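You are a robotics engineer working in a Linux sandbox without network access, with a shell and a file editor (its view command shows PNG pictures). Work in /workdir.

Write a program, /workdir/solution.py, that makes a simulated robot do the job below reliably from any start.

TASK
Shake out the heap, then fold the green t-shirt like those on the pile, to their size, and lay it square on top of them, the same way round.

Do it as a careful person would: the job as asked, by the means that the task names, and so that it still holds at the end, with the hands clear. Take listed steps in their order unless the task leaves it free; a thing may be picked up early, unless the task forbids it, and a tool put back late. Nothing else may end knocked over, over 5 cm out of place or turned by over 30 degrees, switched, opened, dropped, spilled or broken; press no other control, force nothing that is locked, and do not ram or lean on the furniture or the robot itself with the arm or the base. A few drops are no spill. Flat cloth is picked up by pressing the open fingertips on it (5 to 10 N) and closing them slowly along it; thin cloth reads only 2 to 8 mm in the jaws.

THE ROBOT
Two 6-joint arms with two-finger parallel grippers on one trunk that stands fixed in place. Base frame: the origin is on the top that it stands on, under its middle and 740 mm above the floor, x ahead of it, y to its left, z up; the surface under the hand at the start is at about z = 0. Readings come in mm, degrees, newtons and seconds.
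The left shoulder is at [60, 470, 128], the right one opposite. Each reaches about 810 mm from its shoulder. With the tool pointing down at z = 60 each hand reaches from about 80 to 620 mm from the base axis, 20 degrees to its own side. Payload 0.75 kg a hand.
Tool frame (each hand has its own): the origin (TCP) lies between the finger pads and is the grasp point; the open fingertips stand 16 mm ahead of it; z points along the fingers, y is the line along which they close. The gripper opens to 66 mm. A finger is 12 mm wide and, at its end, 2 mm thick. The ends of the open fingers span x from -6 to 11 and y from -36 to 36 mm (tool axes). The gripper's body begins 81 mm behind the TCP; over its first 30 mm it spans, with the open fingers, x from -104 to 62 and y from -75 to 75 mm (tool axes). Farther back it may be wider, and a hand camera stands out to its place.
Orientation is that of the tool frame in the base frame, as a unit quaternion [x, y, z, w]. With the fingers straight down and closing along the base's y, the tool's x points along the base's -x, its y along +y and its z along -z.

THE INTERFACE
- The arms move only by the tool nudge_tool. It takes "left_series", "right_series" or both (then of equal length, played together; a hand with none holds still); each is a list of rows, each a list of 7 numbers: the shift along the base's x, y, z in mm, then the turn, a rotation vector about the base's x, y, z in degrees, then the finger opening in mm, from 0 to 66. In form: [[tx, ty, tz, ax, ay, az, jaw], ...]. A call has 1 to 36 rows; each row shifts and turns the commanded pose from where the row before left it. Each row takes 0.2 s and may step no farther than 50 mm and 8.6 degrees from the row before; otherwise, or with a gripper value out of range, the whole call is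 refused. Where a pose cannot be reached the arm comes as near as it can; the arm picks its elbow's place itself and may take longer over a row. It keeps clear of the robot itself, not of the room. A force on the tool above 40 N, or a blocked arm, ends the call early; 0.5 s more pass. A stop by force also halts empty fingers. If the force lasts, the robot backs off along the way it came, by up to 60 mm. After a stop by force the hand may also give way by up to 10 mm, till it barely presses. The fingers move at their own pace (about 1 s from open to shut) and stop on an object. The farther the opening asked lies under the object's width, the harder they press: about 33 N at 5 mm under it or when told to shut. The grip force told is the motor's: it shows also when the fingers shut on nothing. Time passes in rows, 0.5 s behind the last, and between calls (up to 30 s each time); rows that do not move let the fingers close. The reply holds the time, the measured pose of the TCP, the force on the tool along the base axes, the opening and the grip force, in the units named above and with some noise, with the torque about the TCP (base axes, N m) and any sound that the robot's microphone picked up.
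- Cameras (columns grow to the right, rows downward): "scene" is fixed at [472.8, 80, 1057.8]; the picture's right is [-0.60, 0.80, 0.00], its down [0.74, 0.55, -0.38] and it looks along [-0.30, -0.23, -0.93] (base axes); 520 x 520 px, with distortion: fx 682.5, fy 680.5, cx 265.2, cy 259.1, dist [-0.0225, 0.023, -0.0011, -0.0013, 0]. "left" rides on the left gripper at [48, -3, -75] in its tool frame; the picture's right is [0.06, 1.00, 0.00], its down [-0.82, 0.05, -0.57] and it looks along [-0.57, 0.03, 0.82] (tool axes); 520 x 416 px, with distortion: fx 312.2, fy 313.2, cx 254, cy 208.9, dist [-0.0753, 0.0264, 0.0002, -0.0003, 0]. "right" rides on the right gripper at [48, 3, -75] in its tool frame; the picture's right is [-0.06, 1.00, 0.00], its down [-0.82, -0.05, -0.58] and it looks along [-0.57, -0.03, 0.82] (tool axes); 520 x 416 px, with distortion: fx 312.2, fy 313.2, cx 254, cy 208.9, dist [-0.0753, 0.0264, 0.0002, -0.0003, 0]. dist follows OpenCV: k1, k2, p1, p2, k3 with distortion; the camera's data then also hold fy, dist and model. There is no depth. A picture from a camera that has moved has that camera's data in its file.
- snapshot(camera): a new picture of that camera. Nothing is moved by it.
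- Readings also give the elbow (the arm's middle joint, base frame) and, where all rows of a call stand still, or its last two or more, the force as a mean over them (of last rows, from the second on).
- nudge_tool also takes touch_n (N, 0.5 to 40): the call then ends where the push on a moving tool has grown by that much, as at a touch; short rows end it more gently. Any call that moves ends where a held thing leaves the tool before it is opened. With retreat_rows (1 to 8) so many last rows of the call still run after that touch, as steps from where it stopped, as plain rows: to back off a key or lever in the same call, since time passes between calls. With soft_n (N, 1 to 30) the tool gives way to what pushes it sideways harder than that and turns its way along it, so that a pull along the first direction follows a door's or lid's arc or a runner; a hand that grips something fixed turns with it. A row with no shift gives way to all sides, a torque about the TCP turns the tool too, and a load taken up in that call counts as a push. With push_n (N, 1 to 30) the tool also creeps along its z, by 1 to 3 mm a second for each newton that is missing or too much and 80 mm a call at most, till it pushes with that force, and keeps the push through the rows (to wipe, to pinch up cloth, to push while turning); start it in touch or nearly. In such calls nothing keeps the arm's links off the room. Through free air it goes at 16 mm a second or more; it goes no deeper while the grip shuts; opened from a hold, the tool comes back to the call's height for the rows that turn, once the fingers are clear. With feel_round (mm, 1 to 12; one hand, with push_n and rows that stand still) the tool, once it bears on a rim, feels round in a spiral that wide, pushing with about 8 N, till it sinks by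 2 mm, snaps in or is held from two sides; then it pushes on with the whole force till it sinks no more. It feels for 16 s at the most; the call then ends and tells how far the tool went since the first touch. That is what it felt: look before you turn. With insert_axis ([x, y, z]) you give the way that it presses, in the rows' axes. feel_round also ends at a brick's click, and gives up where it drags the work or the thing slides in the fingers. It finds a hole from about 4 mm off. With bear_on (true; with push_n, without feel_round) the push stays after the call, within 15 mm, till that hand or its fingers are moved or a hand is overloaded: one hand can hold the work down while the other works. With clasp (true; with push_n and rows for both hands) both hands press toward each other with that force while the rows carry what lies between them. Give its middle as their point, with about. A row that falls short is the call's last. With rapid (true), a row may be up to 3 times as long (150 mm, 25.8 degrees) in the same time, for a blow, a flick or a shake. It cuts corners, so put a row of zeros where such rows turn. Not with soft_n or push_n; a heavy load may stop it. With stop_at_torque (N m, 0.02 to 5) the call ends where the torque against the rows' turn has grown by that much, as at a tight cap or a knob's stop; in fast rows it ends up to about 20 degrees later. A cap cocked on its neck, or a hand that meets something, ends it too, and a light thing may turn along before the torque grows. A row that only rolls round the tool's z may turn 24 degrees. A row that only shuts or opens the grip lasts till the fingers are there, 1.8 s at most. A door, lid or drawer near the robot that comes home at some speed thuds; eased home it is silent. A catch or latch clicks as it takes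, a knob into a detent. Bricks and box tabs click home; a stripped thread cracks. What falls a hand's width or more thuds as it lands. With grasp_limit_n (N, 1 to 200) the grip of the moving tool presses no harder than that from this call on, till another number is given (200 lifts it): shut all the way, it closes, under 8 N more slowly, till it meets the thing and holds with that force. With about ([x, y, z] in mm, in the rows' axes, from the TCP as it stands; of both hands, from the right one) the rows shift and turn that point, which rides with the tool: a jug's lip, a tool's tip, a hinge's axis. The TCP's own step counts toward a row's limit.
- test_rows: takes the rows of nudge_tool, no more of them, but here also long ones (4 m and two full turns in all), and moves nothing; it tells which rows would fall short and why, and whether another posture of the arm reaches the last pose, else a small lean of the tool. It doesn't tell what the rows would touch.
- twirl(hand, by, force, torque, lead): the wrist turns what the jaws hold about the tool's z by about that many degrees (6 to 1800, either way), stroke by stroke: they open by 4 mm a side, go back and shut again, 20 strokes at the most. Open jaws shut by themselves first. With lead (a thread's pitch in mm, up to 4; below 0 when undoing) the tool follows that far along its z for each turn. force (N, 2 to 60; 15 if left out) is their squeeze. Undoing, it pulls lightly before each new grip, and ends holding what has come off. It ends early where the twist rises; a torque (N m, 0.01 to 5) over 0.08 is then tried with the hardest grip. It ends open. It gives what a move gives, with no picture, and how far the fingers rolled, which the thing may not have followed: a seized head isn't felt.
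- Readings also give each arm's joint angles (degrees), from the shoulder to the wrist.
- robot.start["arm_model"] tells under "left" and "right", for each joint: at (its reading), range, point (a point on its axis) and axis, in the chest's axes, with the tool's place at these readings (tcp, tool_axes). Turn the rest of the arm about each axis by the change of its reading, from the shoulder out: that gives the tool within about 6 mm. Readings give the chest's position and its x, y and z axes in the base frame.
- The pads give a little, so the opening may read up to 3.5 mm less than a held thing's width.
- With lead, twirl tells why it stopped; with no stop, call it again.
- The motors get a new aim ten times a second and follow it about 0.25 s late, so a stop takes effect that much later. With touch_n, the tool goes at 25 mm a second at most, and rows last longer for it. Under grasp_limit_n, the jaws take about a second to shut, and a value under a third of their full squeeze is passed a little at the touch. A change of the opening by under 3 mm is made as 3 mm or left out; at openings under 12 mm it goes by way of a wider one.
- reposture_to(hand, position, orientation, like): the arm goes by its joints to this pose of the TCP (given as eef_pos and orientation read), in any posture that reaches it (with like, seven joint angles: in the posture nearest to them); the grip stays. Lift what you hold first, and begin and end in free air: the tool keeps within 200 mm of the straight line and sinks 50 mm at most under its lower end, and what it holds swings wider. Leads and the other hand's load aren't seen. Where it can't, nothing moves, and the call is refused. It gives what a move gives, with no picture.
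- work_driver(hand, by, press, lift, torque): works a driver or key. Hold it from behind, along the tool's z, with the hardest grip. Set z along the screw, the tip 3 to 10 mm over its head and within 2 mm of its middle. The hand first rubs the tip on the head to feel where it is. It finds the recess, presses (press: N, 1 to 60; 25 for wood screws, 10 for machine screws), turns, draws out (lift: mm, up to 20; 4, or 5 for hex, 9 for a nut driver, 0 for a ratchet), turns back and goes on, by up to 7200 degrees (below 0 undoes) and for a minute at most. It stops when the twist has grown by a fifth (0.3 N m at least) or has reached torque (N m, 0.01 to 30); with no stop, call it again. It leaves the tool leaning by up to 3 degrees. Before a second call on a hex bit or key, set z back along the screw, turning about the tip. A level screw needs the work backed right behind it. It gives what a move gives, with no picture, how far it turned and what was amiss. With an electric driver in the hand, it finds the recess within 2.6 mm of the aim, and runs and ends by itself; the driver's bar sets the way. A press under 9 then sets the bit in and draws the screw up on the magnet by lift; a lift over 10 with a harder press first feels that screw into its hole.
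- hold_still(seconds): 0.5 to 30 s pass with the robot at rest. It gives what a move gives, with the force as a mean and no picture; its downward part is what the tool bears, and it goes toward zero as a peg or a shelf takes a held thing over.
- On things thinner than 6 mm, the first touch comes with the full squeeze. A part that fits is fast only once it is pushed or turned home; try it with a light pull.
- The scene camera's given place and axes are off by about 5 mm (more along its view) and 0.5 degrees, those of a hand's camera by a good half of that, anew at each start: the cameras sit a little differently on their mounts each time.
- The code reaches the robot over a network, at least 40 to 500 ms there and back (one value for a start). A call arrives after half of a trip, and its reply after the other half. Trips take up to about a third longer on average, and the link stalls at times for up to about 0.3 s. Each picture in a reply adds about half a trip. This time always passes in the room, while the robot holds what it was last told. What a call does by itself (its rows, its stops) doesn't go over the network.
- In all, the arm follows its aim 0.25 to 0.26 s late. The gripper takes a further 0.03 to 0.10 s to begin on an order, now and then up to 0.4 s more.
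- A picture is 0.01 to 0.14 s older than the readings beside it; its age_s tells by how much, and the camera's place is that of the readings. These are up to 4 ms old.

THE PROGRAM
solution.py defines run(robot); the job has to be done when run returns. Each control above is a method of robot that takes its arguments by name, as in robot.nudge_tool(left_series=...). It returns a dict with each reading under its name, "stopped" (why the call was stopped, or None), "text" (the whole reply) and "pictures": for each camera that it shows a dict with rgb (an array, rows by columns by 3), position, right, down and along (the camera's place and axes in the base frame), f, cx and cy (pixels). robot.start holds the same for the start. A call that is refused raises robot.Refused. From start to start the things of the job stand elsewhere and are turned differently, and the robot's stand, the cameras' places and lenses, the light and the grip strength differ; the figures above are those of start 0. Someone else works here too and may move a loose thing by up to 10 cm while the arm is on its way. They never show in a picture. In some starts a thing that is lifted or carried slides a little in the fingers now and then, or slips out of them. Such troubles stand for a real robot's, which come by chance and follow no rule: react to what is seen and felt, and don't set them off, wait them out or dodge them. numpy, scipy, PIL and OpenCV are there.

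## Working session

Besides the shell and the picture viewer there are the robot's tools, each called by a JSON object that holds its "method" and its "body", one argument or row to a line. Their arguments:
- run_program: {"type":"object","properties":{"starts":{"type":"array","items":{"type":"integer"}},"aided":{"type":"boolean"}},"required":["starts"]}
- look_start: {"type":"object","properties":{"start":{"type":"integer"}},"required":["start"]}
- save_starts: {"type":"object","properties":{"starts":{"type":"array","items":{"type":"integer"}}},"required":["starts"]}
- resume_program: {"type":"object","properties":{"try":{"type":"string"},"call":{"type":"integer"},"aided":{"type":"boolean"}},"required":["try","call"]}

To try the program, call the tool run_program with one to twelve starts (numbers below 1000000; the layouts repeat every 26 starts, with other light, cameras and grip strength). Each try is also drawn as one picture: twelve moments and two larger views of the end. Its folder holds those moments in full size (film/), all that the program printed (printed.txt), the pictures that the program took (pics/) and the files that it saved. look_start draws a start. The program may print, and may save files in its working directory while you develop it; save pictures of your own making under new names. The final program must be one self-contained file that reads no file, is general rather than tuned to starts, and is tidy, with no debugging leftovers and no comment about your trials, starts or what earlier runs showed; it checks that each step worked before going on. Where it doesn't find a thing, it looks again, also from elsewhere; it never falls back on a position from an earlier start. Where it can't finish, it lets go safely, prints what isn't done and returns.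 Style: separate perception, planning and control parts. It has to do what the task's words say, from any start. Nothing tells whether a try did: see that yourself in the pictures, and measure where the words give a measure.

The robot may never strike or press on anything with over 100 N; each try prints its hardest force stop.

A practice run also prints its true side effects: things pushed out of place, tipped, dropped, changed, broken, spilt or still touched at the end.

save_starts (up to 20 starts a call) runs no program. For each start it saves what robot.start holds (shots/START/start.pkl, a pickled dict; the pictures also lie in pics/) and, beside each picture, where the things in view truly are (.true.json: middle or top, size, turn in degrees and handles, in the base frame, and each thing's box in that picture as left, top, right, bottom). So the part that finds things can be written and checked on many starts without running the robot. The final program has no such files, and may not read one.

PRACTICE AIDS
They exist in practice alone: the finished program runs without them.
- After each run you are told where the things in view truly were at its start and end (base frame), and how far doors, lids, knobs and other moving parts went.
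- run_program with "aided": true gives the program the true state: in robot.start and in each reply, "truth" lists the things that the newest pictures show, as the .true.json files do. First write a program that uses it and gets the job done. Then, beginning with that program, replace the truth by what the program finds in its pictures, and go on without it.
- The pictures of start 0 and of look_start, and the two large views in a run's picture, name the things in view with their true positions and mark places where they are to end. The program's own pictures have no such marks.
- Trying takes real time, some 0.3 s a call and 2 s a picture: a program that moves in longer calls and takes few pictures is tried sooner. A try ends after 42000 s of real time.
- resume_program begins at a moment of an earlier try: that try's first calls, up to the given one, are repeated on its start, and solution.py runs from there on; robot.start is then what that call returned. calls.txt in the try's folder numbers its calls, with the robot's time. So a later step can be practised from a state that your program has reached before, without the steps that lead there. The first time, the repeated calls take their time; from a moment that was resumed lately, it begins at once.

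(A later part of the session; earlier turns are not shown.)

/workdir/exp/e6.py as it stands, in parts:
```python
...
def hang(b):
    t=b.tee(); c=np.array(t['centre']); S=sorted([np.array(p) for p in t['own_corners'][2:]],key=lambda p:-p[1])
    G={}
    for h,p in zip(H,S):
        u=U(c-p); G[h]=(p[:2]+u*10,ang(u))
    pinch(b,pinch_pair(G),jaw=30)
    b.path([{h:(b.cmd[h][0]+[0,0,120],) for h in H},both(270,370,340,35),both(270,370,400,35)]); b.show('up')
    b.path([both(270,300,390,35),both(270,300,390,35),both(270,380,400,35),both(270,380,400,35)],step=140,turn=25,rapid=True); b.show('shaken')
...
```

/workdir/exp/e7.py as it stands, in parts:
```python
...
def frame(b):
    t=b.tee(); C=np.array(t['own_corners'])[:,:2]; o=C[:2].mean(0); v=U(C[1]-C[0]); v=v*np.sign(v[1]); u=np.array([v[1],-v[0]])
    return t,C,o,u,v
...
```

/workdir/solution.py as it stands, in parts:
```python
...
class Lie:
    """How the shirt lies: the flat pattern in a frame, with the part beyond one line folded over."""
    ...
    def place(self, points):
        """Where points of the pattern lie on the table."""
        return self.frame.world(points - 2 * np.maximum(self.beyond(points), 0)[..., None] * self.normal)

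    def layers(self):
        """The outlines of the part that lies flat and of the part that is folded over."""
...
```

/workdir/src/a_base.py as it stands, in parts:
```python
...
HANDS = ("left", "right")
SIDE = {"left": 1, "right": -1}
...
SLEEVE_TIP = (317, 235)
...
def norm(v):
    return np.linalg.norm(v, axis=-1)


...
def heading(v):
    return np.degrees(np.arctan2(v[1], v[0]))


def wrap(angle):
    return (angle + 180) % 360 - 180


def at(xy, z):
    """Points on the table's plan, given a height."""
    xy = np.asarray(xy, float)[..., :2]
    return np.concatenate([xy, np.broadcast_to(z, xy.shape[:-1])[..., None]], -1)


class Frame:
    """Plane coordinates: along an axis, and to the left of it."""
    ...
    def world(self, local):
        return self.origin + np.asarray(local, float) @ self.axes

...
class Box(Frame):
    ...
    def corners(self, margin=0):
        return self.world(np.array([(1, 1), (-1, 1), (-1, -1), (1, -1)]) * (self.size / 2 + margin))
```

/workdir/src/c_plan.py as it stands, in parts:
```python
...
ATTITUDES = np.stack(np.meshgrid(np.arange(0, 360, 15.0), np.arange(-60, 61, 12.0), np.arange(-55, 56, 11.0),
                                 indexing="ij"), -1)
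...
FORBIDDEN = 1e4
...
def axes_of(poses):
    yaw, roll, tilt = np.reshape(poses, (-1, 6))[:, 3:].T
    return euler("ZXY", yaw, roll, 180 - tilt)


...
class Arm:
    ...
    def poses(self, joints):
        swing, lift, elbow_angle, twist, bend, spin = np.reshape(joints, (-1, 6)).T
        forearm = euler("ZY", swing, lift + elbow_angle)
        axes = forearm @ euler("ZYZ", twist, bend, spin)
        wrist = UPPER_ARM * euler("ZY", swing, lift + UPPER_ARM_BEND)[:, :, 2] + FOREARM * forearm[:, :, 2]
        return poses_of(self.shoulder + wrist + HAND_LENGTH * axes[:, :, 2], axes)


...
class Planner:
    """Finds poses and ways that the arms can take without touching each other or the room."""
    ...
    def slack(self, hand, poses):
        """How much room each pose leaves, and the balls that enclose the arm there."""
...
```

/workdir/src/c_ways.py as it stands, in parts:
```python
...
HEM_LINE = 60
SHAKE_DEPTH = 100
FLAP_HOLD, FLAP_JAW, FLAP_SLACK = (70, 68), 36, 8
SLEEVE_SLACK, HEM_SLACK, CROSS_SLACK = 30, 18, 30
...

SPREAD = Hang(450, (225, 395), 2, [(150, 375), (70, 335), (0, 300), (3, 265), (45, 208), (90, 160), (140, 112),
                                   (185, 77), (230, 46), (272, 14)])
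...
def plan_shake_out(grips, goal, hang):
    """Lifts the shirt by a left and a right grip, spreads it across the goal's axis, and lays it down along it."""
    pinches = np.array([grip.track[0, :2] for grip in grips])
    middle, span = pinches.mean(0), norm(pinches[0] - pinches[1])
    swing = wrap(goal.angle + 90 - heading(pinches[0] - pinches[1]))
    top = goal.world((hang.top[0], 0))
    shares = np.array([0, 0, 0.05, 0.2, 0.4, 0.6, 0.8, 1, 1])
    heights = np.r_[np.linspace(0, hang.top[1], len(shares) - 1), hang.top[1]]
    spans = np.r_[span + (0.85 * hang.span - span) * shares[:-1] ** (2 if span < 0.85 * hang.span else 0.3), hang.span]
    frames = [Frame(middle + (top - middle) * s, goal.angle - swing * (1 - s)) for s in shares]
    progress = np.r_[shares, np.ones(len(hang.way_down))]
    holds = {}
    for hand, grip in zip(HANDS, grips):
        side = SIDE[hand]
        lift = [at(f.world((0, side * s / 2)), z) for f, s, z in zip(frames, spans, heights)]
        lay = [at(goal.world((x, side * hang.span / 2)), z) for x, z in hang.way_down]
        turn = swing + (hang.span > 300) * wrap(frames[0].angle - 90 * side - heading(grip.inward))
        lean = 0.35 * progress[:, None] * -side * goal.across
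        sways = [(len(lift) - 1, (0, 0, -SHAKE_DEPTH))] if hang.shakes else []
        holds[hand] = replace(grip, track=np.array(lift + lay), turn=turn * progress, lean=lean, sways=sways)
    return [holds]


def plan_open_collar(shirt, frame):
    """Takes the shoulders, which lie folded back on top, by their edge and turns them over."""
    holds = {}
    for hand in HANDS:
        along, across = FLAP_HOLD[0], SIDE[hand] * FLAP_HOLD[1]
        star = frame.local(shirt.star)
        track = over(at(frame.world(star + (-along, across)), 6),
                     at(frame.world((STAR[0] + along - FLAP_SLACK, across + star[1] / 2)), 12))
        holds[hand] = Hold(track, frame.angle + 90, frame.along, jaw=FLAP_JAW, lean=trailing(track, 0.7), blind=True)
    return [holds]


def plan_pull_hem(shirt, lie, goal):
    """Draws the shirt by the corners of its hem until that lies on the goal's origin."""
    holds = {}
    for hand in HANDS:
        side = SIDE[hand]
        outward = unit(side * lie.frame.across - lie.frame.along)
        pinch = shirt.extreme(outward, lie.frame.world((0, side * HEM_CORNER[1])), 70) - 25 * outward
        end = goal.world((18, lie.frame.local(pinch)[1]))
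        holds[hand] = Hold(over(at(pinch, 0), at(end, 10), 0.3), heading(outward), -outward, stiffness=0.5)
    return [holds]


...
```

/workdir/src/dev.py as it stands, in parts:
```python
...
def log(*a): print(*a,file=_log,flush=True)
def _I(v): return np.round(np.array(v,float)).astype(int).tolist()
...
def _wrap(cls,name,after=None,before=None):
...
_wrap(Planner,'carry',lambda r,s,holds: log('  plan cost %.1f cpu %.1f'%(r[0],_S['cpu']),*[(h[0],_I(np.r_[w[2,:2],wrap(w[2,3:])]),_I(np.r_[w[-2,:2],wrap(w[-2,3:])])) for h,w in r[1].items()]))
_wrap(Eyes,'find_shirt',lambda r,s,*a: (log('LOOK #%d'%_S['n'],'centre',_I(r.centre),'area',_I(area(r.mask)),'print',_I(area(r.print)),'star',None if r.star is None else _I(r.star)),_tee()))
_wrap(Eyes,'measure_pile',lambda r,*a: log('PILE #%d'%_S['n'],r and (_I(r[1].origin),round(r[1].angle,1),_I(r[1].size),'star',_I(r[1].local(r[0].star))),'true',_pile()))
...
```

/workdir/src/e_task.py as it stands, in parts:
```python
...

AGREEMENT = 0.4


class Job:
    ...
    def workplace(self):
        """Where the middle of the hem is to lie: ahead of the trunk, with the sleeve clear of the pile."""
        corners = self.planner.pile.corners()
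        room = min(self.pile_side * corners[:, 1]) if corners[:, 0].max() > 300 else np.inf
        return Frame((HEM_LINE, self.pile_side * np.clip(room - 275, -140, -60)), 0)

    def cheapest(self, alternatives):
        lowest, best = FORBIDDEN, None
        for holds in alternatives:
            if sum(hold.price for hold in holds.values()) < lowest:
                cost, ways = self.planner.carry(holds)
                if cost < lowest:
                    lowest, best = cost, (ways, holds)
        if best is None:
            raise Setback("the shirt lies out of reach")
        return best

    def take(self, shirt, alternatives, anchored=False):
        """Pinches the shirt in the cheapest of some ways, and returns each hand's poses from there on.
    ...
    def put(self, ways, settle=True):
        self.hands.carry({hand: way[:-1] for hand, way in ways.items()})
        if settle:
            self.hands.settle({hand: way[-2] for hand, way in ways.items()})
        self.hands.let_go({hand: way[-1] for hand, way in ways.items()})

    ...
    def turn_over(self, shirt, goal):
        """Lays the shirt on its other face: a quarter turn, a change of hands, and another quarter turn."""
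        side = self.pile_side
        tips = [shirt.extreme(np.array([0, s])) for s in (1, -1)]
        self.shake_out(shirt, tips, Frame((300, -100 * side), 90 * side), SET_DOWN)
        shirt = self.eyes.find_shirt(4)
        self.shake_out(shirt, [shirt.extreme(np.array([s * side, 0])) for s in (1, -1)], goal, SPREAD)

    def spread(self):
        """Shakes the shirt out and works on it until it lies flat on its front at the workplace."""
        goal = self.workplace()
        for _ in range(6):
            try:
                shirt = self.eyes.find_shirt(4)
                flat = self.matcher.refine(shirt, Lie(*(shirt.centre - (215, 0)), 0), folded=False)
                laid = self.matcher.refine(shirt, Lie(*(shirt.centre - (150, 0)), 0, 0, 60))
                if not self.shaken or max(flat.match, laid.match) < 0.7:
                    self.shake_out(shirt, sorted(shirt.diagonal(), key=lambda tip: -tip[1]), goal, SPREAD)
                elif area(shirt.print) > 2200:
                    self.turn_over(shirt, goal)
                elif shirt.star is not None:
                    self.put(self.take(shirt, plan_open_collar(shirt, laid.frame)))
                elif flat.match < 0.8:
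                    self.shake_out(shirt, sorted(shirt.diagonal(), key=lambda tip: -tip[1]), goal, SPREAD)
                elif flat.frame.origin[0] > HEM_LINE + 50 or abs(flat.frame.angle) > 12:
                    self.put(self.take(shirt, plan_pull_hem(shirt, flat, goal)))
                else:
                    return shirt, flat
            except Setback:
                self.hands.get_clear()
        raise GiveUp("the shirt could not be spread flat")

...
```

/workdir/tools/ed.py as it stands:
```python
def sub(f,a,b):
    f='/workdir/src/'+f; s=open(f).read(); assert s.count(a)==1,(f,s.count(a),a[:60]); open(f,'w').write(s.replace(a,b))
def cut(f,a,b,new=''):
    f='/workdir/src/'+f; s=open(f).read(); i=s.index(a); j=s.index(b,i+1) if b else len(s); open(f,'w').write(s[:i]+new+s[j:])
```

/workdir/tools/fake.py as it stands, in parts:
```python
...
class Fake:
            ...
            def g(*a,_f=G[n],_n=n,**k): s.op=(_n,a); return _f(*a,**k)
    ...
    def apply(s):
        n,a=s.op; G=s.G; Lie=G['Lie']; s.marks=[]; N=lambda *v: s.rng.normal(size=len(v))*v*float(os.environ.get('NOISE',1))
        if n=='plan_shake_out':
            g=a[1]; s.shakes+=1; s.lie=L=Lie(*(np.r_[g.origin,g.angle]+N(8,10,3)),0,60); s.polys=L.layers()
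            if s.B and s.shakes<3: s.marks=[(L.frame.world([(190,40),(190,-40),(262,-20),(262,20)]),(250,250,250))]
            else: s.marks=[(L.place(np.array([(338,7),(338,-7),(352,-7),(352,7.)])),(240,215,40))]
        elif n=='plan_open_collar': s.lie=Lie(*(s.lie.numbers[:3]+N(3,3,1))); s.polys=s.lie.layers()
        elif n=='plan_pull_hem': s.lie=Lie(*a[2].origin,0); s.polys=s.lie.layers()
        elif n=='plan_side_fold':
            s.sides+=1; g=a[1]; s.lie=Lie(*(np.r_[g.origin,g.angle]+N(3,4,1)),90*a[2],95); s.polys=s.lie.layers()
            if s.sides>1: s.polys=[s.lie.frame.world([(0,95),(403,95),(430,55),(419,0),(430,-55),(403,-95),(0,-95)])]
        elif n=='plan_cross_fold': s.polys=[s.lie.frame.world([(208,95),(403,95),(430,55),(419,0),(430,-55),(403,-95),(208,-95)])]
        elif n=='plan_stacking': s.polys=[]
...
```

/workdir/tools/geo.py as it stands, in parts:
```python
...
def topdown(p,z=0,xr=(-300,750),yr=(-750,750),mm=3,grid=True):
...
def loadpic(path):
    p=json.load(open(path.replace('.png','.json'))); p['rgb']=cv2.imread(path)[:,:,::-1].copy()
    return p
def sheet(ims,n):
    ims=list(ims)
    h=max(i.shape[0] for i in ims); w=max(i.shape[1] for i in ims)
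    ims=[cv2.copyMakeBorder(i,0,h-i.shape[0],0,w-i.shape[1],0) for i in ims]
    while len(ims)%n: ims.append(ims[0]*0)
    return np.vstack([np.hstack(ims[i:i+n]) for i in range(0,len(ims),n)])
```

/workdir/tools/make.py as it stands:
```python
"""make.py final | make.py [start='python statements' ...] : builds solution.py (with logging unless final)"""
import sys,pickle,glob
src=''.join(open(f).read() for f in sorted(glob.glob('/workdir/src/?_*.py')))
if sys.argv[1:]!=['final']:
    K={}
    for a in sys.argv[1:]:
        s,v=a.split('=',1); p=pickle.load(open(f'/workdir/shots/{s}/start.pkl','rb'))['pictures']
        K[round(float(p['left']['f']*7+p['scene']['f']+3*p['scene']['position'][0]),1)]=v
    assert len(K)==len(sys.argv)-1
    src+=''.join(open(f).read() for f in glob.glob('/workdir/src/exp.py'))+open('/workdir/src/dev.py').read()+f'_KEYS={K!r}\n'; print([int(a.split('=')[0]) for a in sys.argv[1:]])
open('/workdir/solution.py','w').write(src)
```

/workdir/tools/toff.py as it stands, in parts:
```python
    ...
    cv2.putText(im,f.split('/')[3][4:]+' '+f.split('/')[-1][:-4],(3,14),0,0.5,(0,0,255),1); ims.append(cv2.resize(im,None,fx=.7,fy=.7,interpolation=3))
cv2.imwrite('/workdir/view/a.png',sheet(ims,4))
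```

```bash
cd /workdir/tools && export OMP_NUM_THREADS=1; python - <<'E'
from ed import *
sub('dev.py',"_wrap(Eyes,'find_shirt'","""_wrap(Options,'__init__',lambda r,s,p,h,hold: [log('    blocked',h,i,_I(s.poses[i,0,:3]),_I((FORBIDDEN-c.min())/100)) for i,c in enumerate(s.costs) if c.min()>=FORBIDDEN])
_wrap(Eyes,'find_shirt'""")
E
python make.py; python fake.py 4 7; head -12 /tmp/fk/4/log.txt /tmp/fk/7/log.txt | cut -c1-170
python - <<'E'
import json,numpy as np
for k in range(26):
    T={}
    for kk in range(k,46,26):
      for c in ['scene','left','right']:
        for t in json.load(open(f'/workdir/shots/{kk}/pics/000_{c}.true.json'))['things']:
            key=t['name']+('top' if t['name'].startswith('folded') and t['centre'][2]>30 else ''); T.setdefault(key,t)
    p=T.get('folded green t-shirttop'); t=T['green t-shirt']; b=T.get('pile board')
    a,c=np.array(t['own_corners'])[2:,:2]
    print(k,p and (p['centre'][:2],round((p['yaw']+270)%360-180)),b and b.get('size'),'tips',a,c)
E
```

```text
[]
Not done: the shirt could not be spread flat
4 t 12 cpu 7 slack 25 gap 99 plan_shake_out ['SETBACK in take : the shirt lies out of reach', 'SETBACK in take : the shirt lies out of reach', 'SETBACK in take : the shirt lies out of reach']
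Not done: the shirt could not be spread flat
7 t 10 cpu 7 slack 12 gap 99 plan_shake_out ['SETBACK in take : the shirt lies out of reach', 'SETBACK in take : the shirt lies out of reach', 'SETBACK in take : the shirt lies out of reach']
==> /tmp/fk/4/log.txt <==
PILE #6 ([312, 276], -160.9, [236, 198], 'star', [31, 1]) true ([312, 275], -161.0)
PILE close [313, 276] -160.9 true ([312, 275], -161.0)
LOOK #10 centre [177, -61] area 19132 print 0 star None
     tee own [[249, -99, 1], [181, -75, 1], [175, 42, 1], [192, -162, 1]] neck [111, -11, 5] open 0.2 top 111.0 corners [[245, -159], [185, 58], [107, 14], [196, -189]] s
  lie [-31, -70, 2, 0, 600] 0.14
  lie [38, -52, 4, 13, -7] 0.25
PLAN_SHAKE_OUT ([60, -131], 0.0, 0)
    blocked right 13 [60, -356, 300] -5
    blocked right 14 [63, -356, 265] -1
  plan cost 20846.1 cpu 1.0 ('l', [175, 42, -87, 0, 11], [332, 94, -90, 0, 22]) ('r', [192, -162, 96, 0, 0], [332, -356, 105, 12, 33])
SETBACK in take : the shirt lies out of reach
LOOK #11 centre [177, -61] area 19132 print 0 star None

==> /tmp/fk/7/log.txt <==
PILE #6 ([202, -261], -5.7, [239, 199], 'star', [31, -1]) true ([202, -261], -6.0)
PILE close [201, -260] -5.7 true ([202, -261], -6.0)
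LOOK #10 centre [200, 188] area 19404 print 0 star None
     tee own [[126, 152, 1], [186, 193, 1], [284, 130, 1], [109, 235, 1]] neck [278, 213, 5] open 0.2 top 111.0 corners [[81, 190], [291, 112], [302, 201], [84, 247]] sid
  lie [-9, 178, 2, 0, 600] 0.14
  lie [77, 195, 4, 12, -7] 0.25
PLAN_SHAKE_OUT ([60, 125], 0.0, 0)
    blocked left 13 [60, 350, 300] -4
  plan cost 11199.3 cpu 1.0 ('l', [108, 235, -28, 0, -11], [332, 350, -75, -12, 22]) ('r', [285, 130, 121, 0, 33], [332, -100, 60, 0, 22])
SETBACK in take : the shirt lies out of reach
LOOK #11 centre [200, 188] area 19404 print 0 star None
     tee own [[126, 152, 1], [186, 193, 1], [284, 130, 1], [109, 235, 1]] neck [278, 213, 5] open 0.2 top 111.0 corners [[81, 190], [291, 112], [302, 201], [84, 247]] sid
0 ([375.0, 288.0], -170) [220.0, 260.0, 8.0] tips [ 187. -102.] [ 320. -257.]
1 ([80.0, -240.0], -10) [220.0, 260.0, 8.0] tips [193.  -8.] [118. 181.]
2 ([293.0, 265.0], 174) [220.0, 260.0, 8.0] tips [ 79. -67.] [ 200. -231.]
3 ([341.0, 308.0], -172) [220.0, 260.0, 8.0] tips [265. -77.] [ 358. -258.]
4 ([312.0, 275.0], -161) [220.0, 260.0, 8.0] tips [175.  42.] [ 192. -162.]
5 ([319.0, 275.0], 170) [220.0, 260.0, 8.0] tips [271. -31.] [ 279. -235.]
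6 ([288.0, 268.0], -158) [220.0, 260.0, 8.0] tips [195. -66.] [ 274. -254.]
7 ([202.0, -261.0], -6) [220.0, 260.0, 8.0] tips [284. 130.] [109. 235.]
8 None None tips [271.  51.] [156. 219.]
9 ([329.0, 292.0], 175) [220.0, 260.0, 8.0] tips [ 34. -86.] [ 142. -260.]
10 ([346.0, 314.0], 178) [220.0, 260.0, 8.0] tips [207.  31.] [ 270. -163.]
11 ([329.0, 367.0], 165) [220.0, 260.0, 8.0] tips [136.  40.] [ 268. -116.]
12 ([347.0, 259.0], 173) [220.0, 260.0, 8.0] tips [142.  27.] [ 238. -153.]
13 ([306.0, 324.0], -162) [220.0, 260.0, 8.0] tips [206.  47.] [ 280. -143.]
14 ([329.0, 338.0], -157) [220.0, 260.0, 8.0] tips [292. -67.] [ 316. -270.]
15 ([167.0, -267.0], -4) [220.0, 260.0, 8.0] tips [362.  96.] [185. 198.]
16 ([322.0, 291.0], -165) [220.0, 260.0, 8.0] tips [152.  63.] [ 224. -128.]
17 ([302.0, 280.0], 177) [220.0, 260.0, 8.0] tips [146. -51.] [ 294. -192.]
18 ([316.0, 279.0], -164) [220.0, 260.0, 8.0] tips [209.  54.] [ 244. -147.]
19 ([133.0, -251.0], -1) [220.0, 260.0, 8.0] tips [264.  81.] [111. 217.]
20 ([341.0, 348.0], -162) [220.0, 260.0, 8.0] tips [152. -60.] [ 252. -237.]
21 ([53.0, -236.0], 9) None tips [230.  97.] [109. 262.]
22 ([408.0, 308.0], 177) [220.0, 260.0, 8.0] tips [185. -60.] [ 284. -239.]
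23 ([278.0, 294.0], 171) [220.0, 260.0, 8.0] tips [174. -32.] [ 254. -220.]
24 ([363.0, 242.0], 172) [220.0, 260.0, 8.0] tips [102. -53.] [ 164. -247.]
25 ([372.0, 315.0], -175) [220.0, 260.0, 8.0] tips [119. -62.] [ 262. -207.]
```

```bash
cd /workdir/tools && export OMP_NUM_THREADS=1; python - <<'E'
from ed import *
sub('e_task.py',"""        return Frame((HEM_LINE, self.pile_side * np.clip(room - 275, -140, -60)), 0)
""","""        hem, chest = (self.pile_side * np.clip(room - 275, farthest, -60) for farthest in (-100, -140))
        return Frame((HEM_LINE, hem), heading((SLEEVE_TIP[0], chest - hem)))
""")
sub('e_task.py',"abs(flat.frame.angle) > 12","abs(flat.frame.angle) > 16")
E
python make.py; (python fake.py 2 4 5 6 9 10 11 12 13 14 16 > /tmp/a.txt & python fake.py 7 15 19 17 18 20 22 23 24 25 > /tmp/b.txt; wait); cat /tmp/a.txt /tmp/b.txt | cut -c1-200
```

```text
[]
Not done: the shirt could not be spread flat
2 t 11 cpu 7 slack 22 gap 99 plan_shake_out ['SETBACK in take : the shirt lies out of reach', 'SETBACK in take : the shirt lies out of reach', 'SETBACK in take : the shirt lies out of reach']
Not done: the shirt could not be spread flat
4 t 12 cpu 8 slack 25 gap 99 plan_shake_out ['SETBACK in take : the shirt lies out of reach', 'SETBACK in take : the shirt lies out of reach', 'SETBACK in take : the shirt lies out of reach']
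Not done: the shirt could not be spread flat
5 t 14 cpu 8 slack 8 gap 99 plan_shake_out ['SETBACK in take : the shirt lies out of reach', 'SETBACK in take : the shirt lies out of reach', 'SETBACK in take : the shirt lies out of reach']
Not done: the shirt could not be spread flat
6 t 16 cpu 7 slack 23 gap 99 plan_shake_out ['SETBACK in take : the shirt lies out of reach', 'SETBACK in take : the shirt lies out of reach', 'SETBACK in take : the shirt lies out of reach']
9 t 127 cpu 11 slack 2 gap 40 plan_stacking []
10 t 118 cpu 11 slack 9 gap 36 plan_stacking []
11 t 124 cpu 10 slack 6 gap 34 plan_stacking []
Not done: the shirt could not be spread flat
12 t 13 cpu 7 slack 15 gap 99 plan_shake_out ['SETBACK in take : the shirt lies out of reach', 'SETBACK in take : the shirt lies out of reach', 'SETBACK in take : the shirt lies out of reach']
13 t 131 cpu 10 slack 8 gap 44 plan_stacking []
14 t 126 cpu 11 slack 5 gap 37 plan_stacking []
16 t 120 cpu 10 slack 1 gap 37 plan_stacking []
Not done: the shirt could not be spread flat
7 t 10 cpu 7 slack 12 gap 99 plan_shake_out ['SETBACK in take : the shirt lies out of reach', 'SETBACK in take : the shirt lies out of reach', 'SETBACK in take : the shirt lies out of reach']
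15 t 182 cpu 13 slack -9 gap 43 plan_stacking ['FAKE slack right -9.0 [ 308. -165.   32.  150.    0.   11.]']
19 t 178 cpu 13 slack 1 gap 36 plan_stacking []
17 t 119 cpu 10 slack 1 gap 42 plan_stacking []
Not done: the shirt could not be spread flat
18 t 12 cpu 7 slack 25 gap 99 plan_shake_out ['SETBACK in take : the shirt lies out of reach', 'SETBACK in take : the shirt lies out of reach', 'SETBACK in take : the shirt lies out of reach']
20 t 121 cpu 9 slack 6 gap 36 plan_stacking []
22 t 126 cpu 11 slack 2 gap 36 plan_stacking []
23 t 127 cpu 10 slack 1 gap 40 plan_stacking []
Not done: the shirt could not be spread flat
24 t 13 cpu 7 slack 26 gap 99 plan_shake_out ['SETBACK in take : the shirt lies out of reach', 'SETBACK in take : the shirt lies out of reach', 'SETBACK in take : the shirt lies out of reach']
25 t 119 cpu 10 slack 7 gap 34 plan_stacking []
```

```bash
cd /workdir/tools && export OMP_NUM_THREADS=1; cat > lib.py <<'E'
import glob,pickle
exec(''.join(open(f).read() for f in sorted(glob.glob('/workdir/src/?_*.py'))))
def planner(st=0): return Planner(pickle.load(open(f'/workdir/shots/{st}/start.pkl','rb')))
E
python - <<'E'
from lib import *
P=planner(); A=ATTITUDES.reshape(-1,3)
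for z in(335,300,265):
  for y in(-285,-320,-345,-365):
    o=[]
    for x in range(40,181,20):
        p=np.c_[np.tile([x,y,z],(len(A),1)),A]; s=P.slack('right',p)[0]; pt=axes_of(p)[:,:2,2]
        c=np.where(s>2,norm(pt),9); i=c.argmin(); o.append('%4.1f,%4.1f'%tuple(pt[i]) if c[i]<9 else '    --   ')
    print(z,y,' | '.join(o))
E
python - <<'E'
from geo import *
ims=[]
for s in (2,4,6,12,24,7,15,18):
    im=topdown(loadpic(f'/workdir/shots/{s}/pics/000_scene.png'),xr=(-300,650),yr=(-750,750),mm=3.6); cv2.putText(im,str(s),(30,30),0,.7,(0,0,255),2); ims.append(im)
cv2.imwrite('/workdir/view/a.png',sheet(ims,4))
E
```

```text
335 -285  0.3, 0.8 |  0.4, 0.8 | -0.3, 0.8 | -0.2, 0.8 | -0.2, 0.8 | -0.6, 0.3 | -0.3, 0.0 | -0.2, 0.0
335 -320  0.3, 0.6 |     --    | -0.3, 0.6 | -0.2, 0.7 | -0.3, 0.6 | -0.3, 0.5 | -0.4, 0.4 | -0.4, 0.2
335 -345     --    |     --    |     --    |     --    | -0.1, 0.5 | -0.3, 0.5 | -0.0, 0.5 | -0.3, 0.3
335 -365     --    |     --    |     --    |     --    | -0.1, 0.4 | -0.2, 0.4 | -0.1, 0.4 | -0.2, 0.3
300 -285  0.3, 0.8 |  0.4, 0.8 | -0.4, 0.8 | -0.4, 0.8 | -0.6, 0.0 | -0.2,-0.2 | -0.2,-0.2 | -0.2,-0.0
300 -320  0.3, 0.7 |  0.4, 0.7 | -0.3, 0.7 | -0.2, 0.7 | -0.2, 0.6 | -0.3, 0.5 | -0.5, 0.3 | -0.4, 0.0
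300 -345     --    |     --    |     --    | -0.3, 0.5 | -0.1, 0.5 | -0.3, 0.5 | -0.4, 0.4 | -0.4, 0.1
300 -365     --    |     --    |     --    |     --    | -0.3, 0.5 | -0.1, 0.4 | -0.1, 0.4 | -0.2, 0.3
265 -285  0.1,-0.4 | -0.1,-0.4 | -0.1,-0.4 | -0.1,-0.4 | -0.3,-0.3 | -0.3,-0.2 | -0.2,-0.2 | -0.1,-0.1
265 -320  0.3, 0.7 |  0.4, 0.7 | -0.4, 0.6 | -0.3, 0.6 | -0.2, 0.6 | -0.5,-0.1 | -0.3,-0.3 | -0.4,-0.1
265 -345  0.3, 0.5 |     --    | -0.3, 0.5 | -0.3, 0.5 | -0.1, 0.5 | -0.1, 0.5 | -0.5, 0.0 | -0.4,-0.1
265 -365  0.4, 0.4 |     --    | -0.4, 0.4 | -0.3, 0.5 | -0.4, 0.4 | -0.0, 0.4 | -0.1, 0.4 | -0.2, 0.3
```

View /workdir/view/a.png

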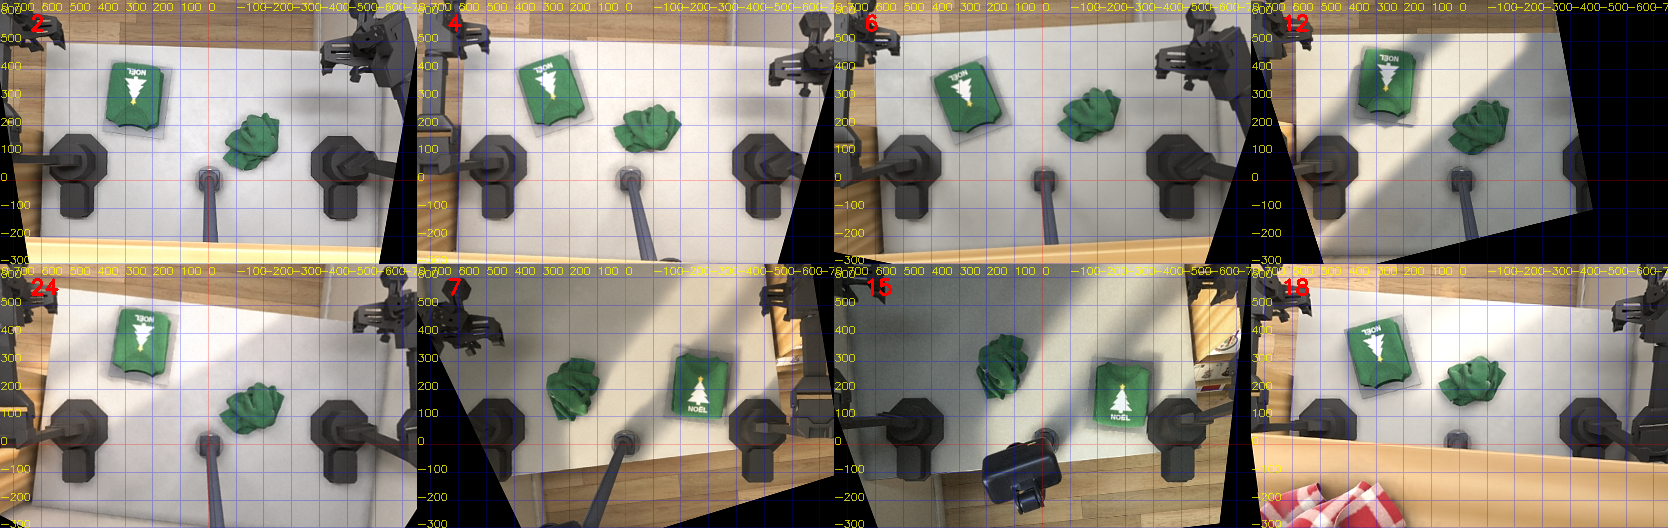

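```bash
cd /workdir/tools && export OMP_NUM_THREADS=1; python - <<'E'
from ed import *
f='e_task.py'
cut(f,'        corners = self.planner.pile.corners()\n        room','    def cheapest','''        corners = self.planner.pile.corners()
        rim = np.linspace(corners, np.roll(corners, 1, 0), 30).reshape(-1, 2)
        room = np.min(self.pile_side * rim[:, 1] + np.maximum(abs(rim[:, 0] - 350) - 70, 0))
        return Frame((HEM_LINE, self.pile_side * np.clip(room - 262, -120, -60)), 0)

''')
sub(f,'''                elif shirt.star is not None:
''','''                elif shirt.star is not None and laid.frame.origin[0] > HEM_LINE + PULL_EARLY:
                    self.put(self.take(shirt, plan_pull_hem(shirt, laid, goal)))
                elif shirt.star is not None:
''')
sub(f,'HEM_LINE + 50 or abs(flat.frame.angle) > 16','HEM_LINE + PULL_LATE or abs(flat.frame.angle) > 12')
sub(f,'AGREEMENT = 0.4\n','AGREEMENT = 0.4\nPULL_EARLY, PULL_LATE = 40, 40\n')
sub(f,'for _ in range(6):','for _ in range(7):')
f='c_ways.py'
cut(f,'    holds = {}\n    for hand, grip in zip','def plan_open_collar','''
    def hold(grip, side, ahead):
        lift = [at(f.world((0, side * s / 2)), z) for f, s, z in zip(frames, spans, heights)]
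        lay = [at(goal.world((x + ahead, side * (hang.span - 20 * (z > 250)) / 2)), z) for x, z in hang.way_down]
        turn = swing + (hang.span > 300) * wrap(frames[0].angle - 90 * side - heading(grip.inward))
        lean = 0.35 * progress[:, None] * -side * goal.across
        sways = [(len(lift) - 1, (0, 0, -SHAKE_DEPTH))] if hang.shakes else []
        return replace(grip, track=np.array(lift + lay), turn=turn * progress, lean=lean, sways=sways, price=ahead / 4)

    return [{hand: hold(grip, SIDE[hand], ahead) for hand, grip in zip(HANDS, grips)} for ahead in (0, 30, 60)]


''')
sub(f,'(0, 300), (3, 265)','(5, 295), (3, 260)')
sub(f,'(70, 68), 36, 8','(70, 68), 36, 12')
sub(f,'end = goal.world((18, lie','end = goal.world((5, lie')
E
python make.py; (python fake.py 2 4 5 6 12 18 24 > /tmp/a.txt & python fake.py 1 7 15 19 21  > /tmp/b.txt; wait); cat /tmp/a.txt /tmp/b.txt | cut -c1-200; grep -A4 PLAN_SHAKE /tmp/fk/{2,24,7}/log.txt | cut -c1-200
```

```text
[]
2 t 121 cpu 11 slack -1 gap 31 plan_stacking []
4 t 120 cpu 11 slack 4 gap 32 plan_stacking []
5 t 125 cpu 11 slack 1 gap 32 plan_stacking []
6 t 124 cpu 11 slack 0 gap 34 plan_stacking []
12 t 120 cpu 11 slack 1 gap 28 plan_stacking []
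18 t 120 cpu 12 slack 1 gap 28 plan_stacking []
24 t 123 cpu 13 slack 1 gap 28 plan_stacking []
1 t 176 cpu 17 slack -1 gap 37 plan_stacking []
7 t 198 cpu 26 slack 3 gap 30 plan_stacking ['SETBACK in take : the shirt lies out of reach']
15 t 179 cpu 19 slack 0 gap 37 plan_stacking []
19 t 179 cpu 19 slack 1 gap 36 plan_stacking []
21 t 179 cpu 18 slack -1 gap 33 plan_stacking []
/tmp/fk/2/log.txt:PLAN_SHAKE_OUT ([60, -107], 0.0, 0)
/tmp/fk/2/log.txt-  plan cost 29.1 cpu 1.3 ('l', [79, -67, -56, 0, 0], [332, 118, -90, 0, 11]) ('r', [198, -229, -60, 0, -11], [332, -332, -120, -24, -11])
/tmp/fk/2/log.txt-  plan cost 37.0 cpu 1.1 ('l', [79, -67, -56, 0, 0], [362, 118, -90, 0, 11]) ('r', [198, -229, -60, 0, -11], [362, -332, -105, -12, -33])
/tmp/fk/2/log.txt-  offset #13 [79, -67] [0, 0] exp [0, 0] agree 1.00 [52, -146, 5]
/tmp/fk/2/log.txt-  offset #14 [198, -229] [0, 0] exp [0, 0] agree 0.97 [52, -146, 5]
--
/tmp/fk/24/log.txt:PLAN_SHAKE_OUT ([60, -120], 0.0, 0)
/tmp/fk/24/log.txt-    blocked right 13 [65, -335, 295] 0
/tmp/fk/24/log.txt-  plan cost 10066.2 cpu 0.9 ('l', [103, -53, -76, 0, 0], [332, 105, -90, 0, 11]) ('r', [164, -249, -58, 0, 0], [332, -345, -30, 24, -33])
/tmp/fk/24/log.txt-  plan cost 40.6 cpu 1.2 ('l', [103, -53, -76, 0, 0], [362, 105, -90, 0, 11]) ('r', [164, -249, -58, 0, -11], [362, -345, -60, 0, -33])
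/tmp/fk/24/log.txt-  plan cost 55.8 cpu 1.1 ('l', [103, -53, -91, 0, 0], [392, 105, -105, 0, 0]) ('r', [164, -249, -73, 0, 0], [392, -345, -90, -12, -22])
--
/tmp/fk/7/log.txt:PLAN_SHAKE_OUT ([60, 94], 0.0, 0)
/tmp/fk/7/log.txt-  plan cost 35.2 cpu 1.1 ('r', [285, 130, 121, 0, 33], [332, -131, 75, 0, 11]) ('l', [108, 235, -13, 0, -11], [332, 319, -75, -24, 33])
/tmp/fk/7/log.txt-  plan cost 45.9 cpu 1.2 ('r', [285, 130, 121, 0, 33], [362, -131, 60, 0, 11]) ('l', [108, 235, -13, 0, -11], [362, 319, -75, -12, 33])
/tmp/fk/7/log.txt-  plan cost 58.4 cpu 1.1 ('r', [285, 130, 121, 0, 33], [392, -131, 60, 12, 11]) ('l', [108, 235, -13, 0, -11], [392, 319, -60, -24, 22])
/tmp/fk/7/log.txt-  offset #13 [285, 130] [0, 0] exp [0, 0] agree 1.00 [278, 213, 5]
--
/tmp/fk/7/log.txt:PLAN_SHAKE_OUT ([300, 100], -90.0, 0)
/tmp/fk/7/log.txt-  plan cost 30.5 cpu 0.7 ('l', [300, 304, -69, 0, 0], [495, -60, -165, 36, -11]) ('r', [294, -120, 82, 0, 0], [105, -60, 0, 0, 0])
/tmp/fk/7/log.txt-  plan cost 47.9 cpu 0.7 ('l', [300, 304, -84, 0, 0], [495, -90, -180, 36, -22]) ('r', [294, -120, 82, 0, 0], [105, -90, 0, 0, 0])
/tmp/fk/7/log.txt-  plan cost 70.9 cpu 0.7 ('l', [300, 304, -84, 0, 0], [495, -120, -180, 48, -22]) ('r', [294, -120, 82, 0, 0], [105, -120, 75, -12, -11])
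/tmp/fk/7/log.txt-  offset #27 [300, 304] [0, -2] exp [0, 0] agree 1.00 [278, 213, 5]
--
/tmp/fk/7/log.txt:PLAN_SHAKE_OUT ([60, 94], 0.0, 0)
/tmp/fk/7/log.txt-    blocked left 2 [66, -129, 0] 0
/tmp/fk/7/log.txt-  plan cost 10028.9 cpu 1.0 ('l', [66, -129, -25, -12, 0], [332, 319, -90, -12, 44]) ('r', [492, -152, 173, 0, -11], [332, -131, 75, 0, 11])
/tmp/fk/7/log.txt-    blocked left 2 [66, -129, 0] 0
/tmp/fk/7/log.txt-  plan cost 10040.7 cpu 0.9 ('l', [66, -129, -25, -12, 0], [362, 319, -90, -12, 44]) ('r', [492, -152, 173, 0, -11], [362, -131, 75, 0, 11])
--
/tmp/fk/7/log.txt:PLAN_SHAKE_OUT ([300, 100], -90.0, 0)
/tmp/fk/7/log.txt-  plan cost 31.5 cpu 0.8 ('l', [153, 88, -54, 0, 0], [495, -60, -165, 36, -11]) ('r', [465, -171, 105, 0, 0], [105, -60, 0, 0, 0])
/tmp/fk/7/log.txt-  plan cost 48.6 cpu 0.7 ('l', [153, 88, -54, 0, 0], [495, -90, -180, 36, -22]) ('r', [465, -171, 120, 0, 0], [105, -90, 15, -12, 0])
/tmp/fk/7/log.txt-  plan cost 71.2 cpu 0.7 ('l', [153, 88, -54, 0, 0], [495, -120, -165, 48, -11]) ('r', [465, -171, 120, 0, 0], [105, -120, 75, -12, -11])
/tmp/fk/7/log.txt-  offset #46 [153, 88] [0, -1] exp [0, -1] agree 1.00 [278, 213, 5]
--
/tmp/fk/7/log.txt:PLAN_SHAKE_OUT ([60, 94], 0.0, 0)
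/tmp/fk/7/log.txt-  plan cost 42.1 cpu 0.9 ('l', [80, -115, 57, 0, -22], [332, 319, -45, -24, 11]) ('r', [506, -129, -171, 0, -22], [332, -131, 90, 0, 11])
/tmp/fk/7/log.txt-  plan cost 53.2 cpu 1.0 ('l', [80, -115, 57, 0, -22], [362, 319, -30, -24, 0]) ('r', [506, -129, -171, 0, -22], [362, -131, 90, 0, 11])
/tmp/fk/7/log.txt-  plan cost 65.7 cpu 0.9 ('l', [80, -115, 57, 0, -22], [392, 319, -30, -24, 11]) ('r', [506, -129, -171, 0, -22], [392, -131, 90, 12, 11])
/tmp/fk/7/log.txt-  offset #59 [80, -115] [0, 1] exp [0, -1] agree 1.00 [278, 213, 5]
```

```bash
cd /workdir/tools && export OMP_NUM_THREADS=1; python - <<'E'
from ed import *
sub('e_task.py','Frame((300, -100 * side), 90 * side)','Frame((305, -180 * side), 90 * side)')
s=open('fake.py').read()
s=s.replace("s.lie=L=Lie(*(np.r_[g.origin,g.angle]+N(8,10,3)),0,60)","s.lie=L=Lie(*(np.r_[g.world((a[2].way_down[-1][0]-260,0)),g.angle]+N(8,10,3)),0,60)")
s=s.replace("s.lie=Lie(*a[2].origin,0); s.polys=s.lie.layers()","s.lie=L=Lie(*a[2].origin,0,*s.lie.numbers[3:]); s.polys=s.lie.layers(); s.marks=[(L.place(np.array([(338,7),(338,-7),(352,-7),(352,7.)])),(240,215,40))]*int(L.fold_at<300)")
open('fake.py','w').write(s)
E
python make.py; python fake.py 1 7 15; python make.py 0='pass' 2='SIDE_RIDGE=90;SLEEVE_SLACK=20;HEM_SLACK=8;CROSS_RIDGE=90' 3='SIDE_LEAN=.7;FLAP_SLACK=20;CROSS_RIDGE=90;CROSS_LEAN=.7' 4='SIDE_LEAN=0;PULL_EARLY=-99' 6='SLEEVE_SLACK=15;HEM_SLACK=5;PULL_EARLY=99;PULL_LATE=15' 10='SIDE_RIDGE=90;SIDE_LEAN=.7;SLEEVE_SLACK=20;HEM_SLACK=8;FLAP_SLACK=20' 14='SIDE_RISE=1.2;SIDE_DROP=24;CROSS_RISE=.8' 20='SIDE_RISE=.8;FLAP_HOLD=(66,76)' 24='FLAP_HOLD=(72,62);CROSS_RIDGE=90' 1='pass' 7='SIDE_LEAN=.7' 15='SIDE_RIDGE=90' | cat; sed -i 's/PULL_EARLY=-99/PULL_EARLY=8/' ../solution.py
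```

```text
[]
1 t 175 cpu 17 slack -1 gap 33 plan_stacking []
7 t 165 cpu 18 slack -1 gap 36 plan_stacking []
15 t 179 cpu 17 slack 1 gap 34 plan_stacking []
[0, 2, 3, 4, 6, 10, 14, 20, 24, 1, 7, 15]
```

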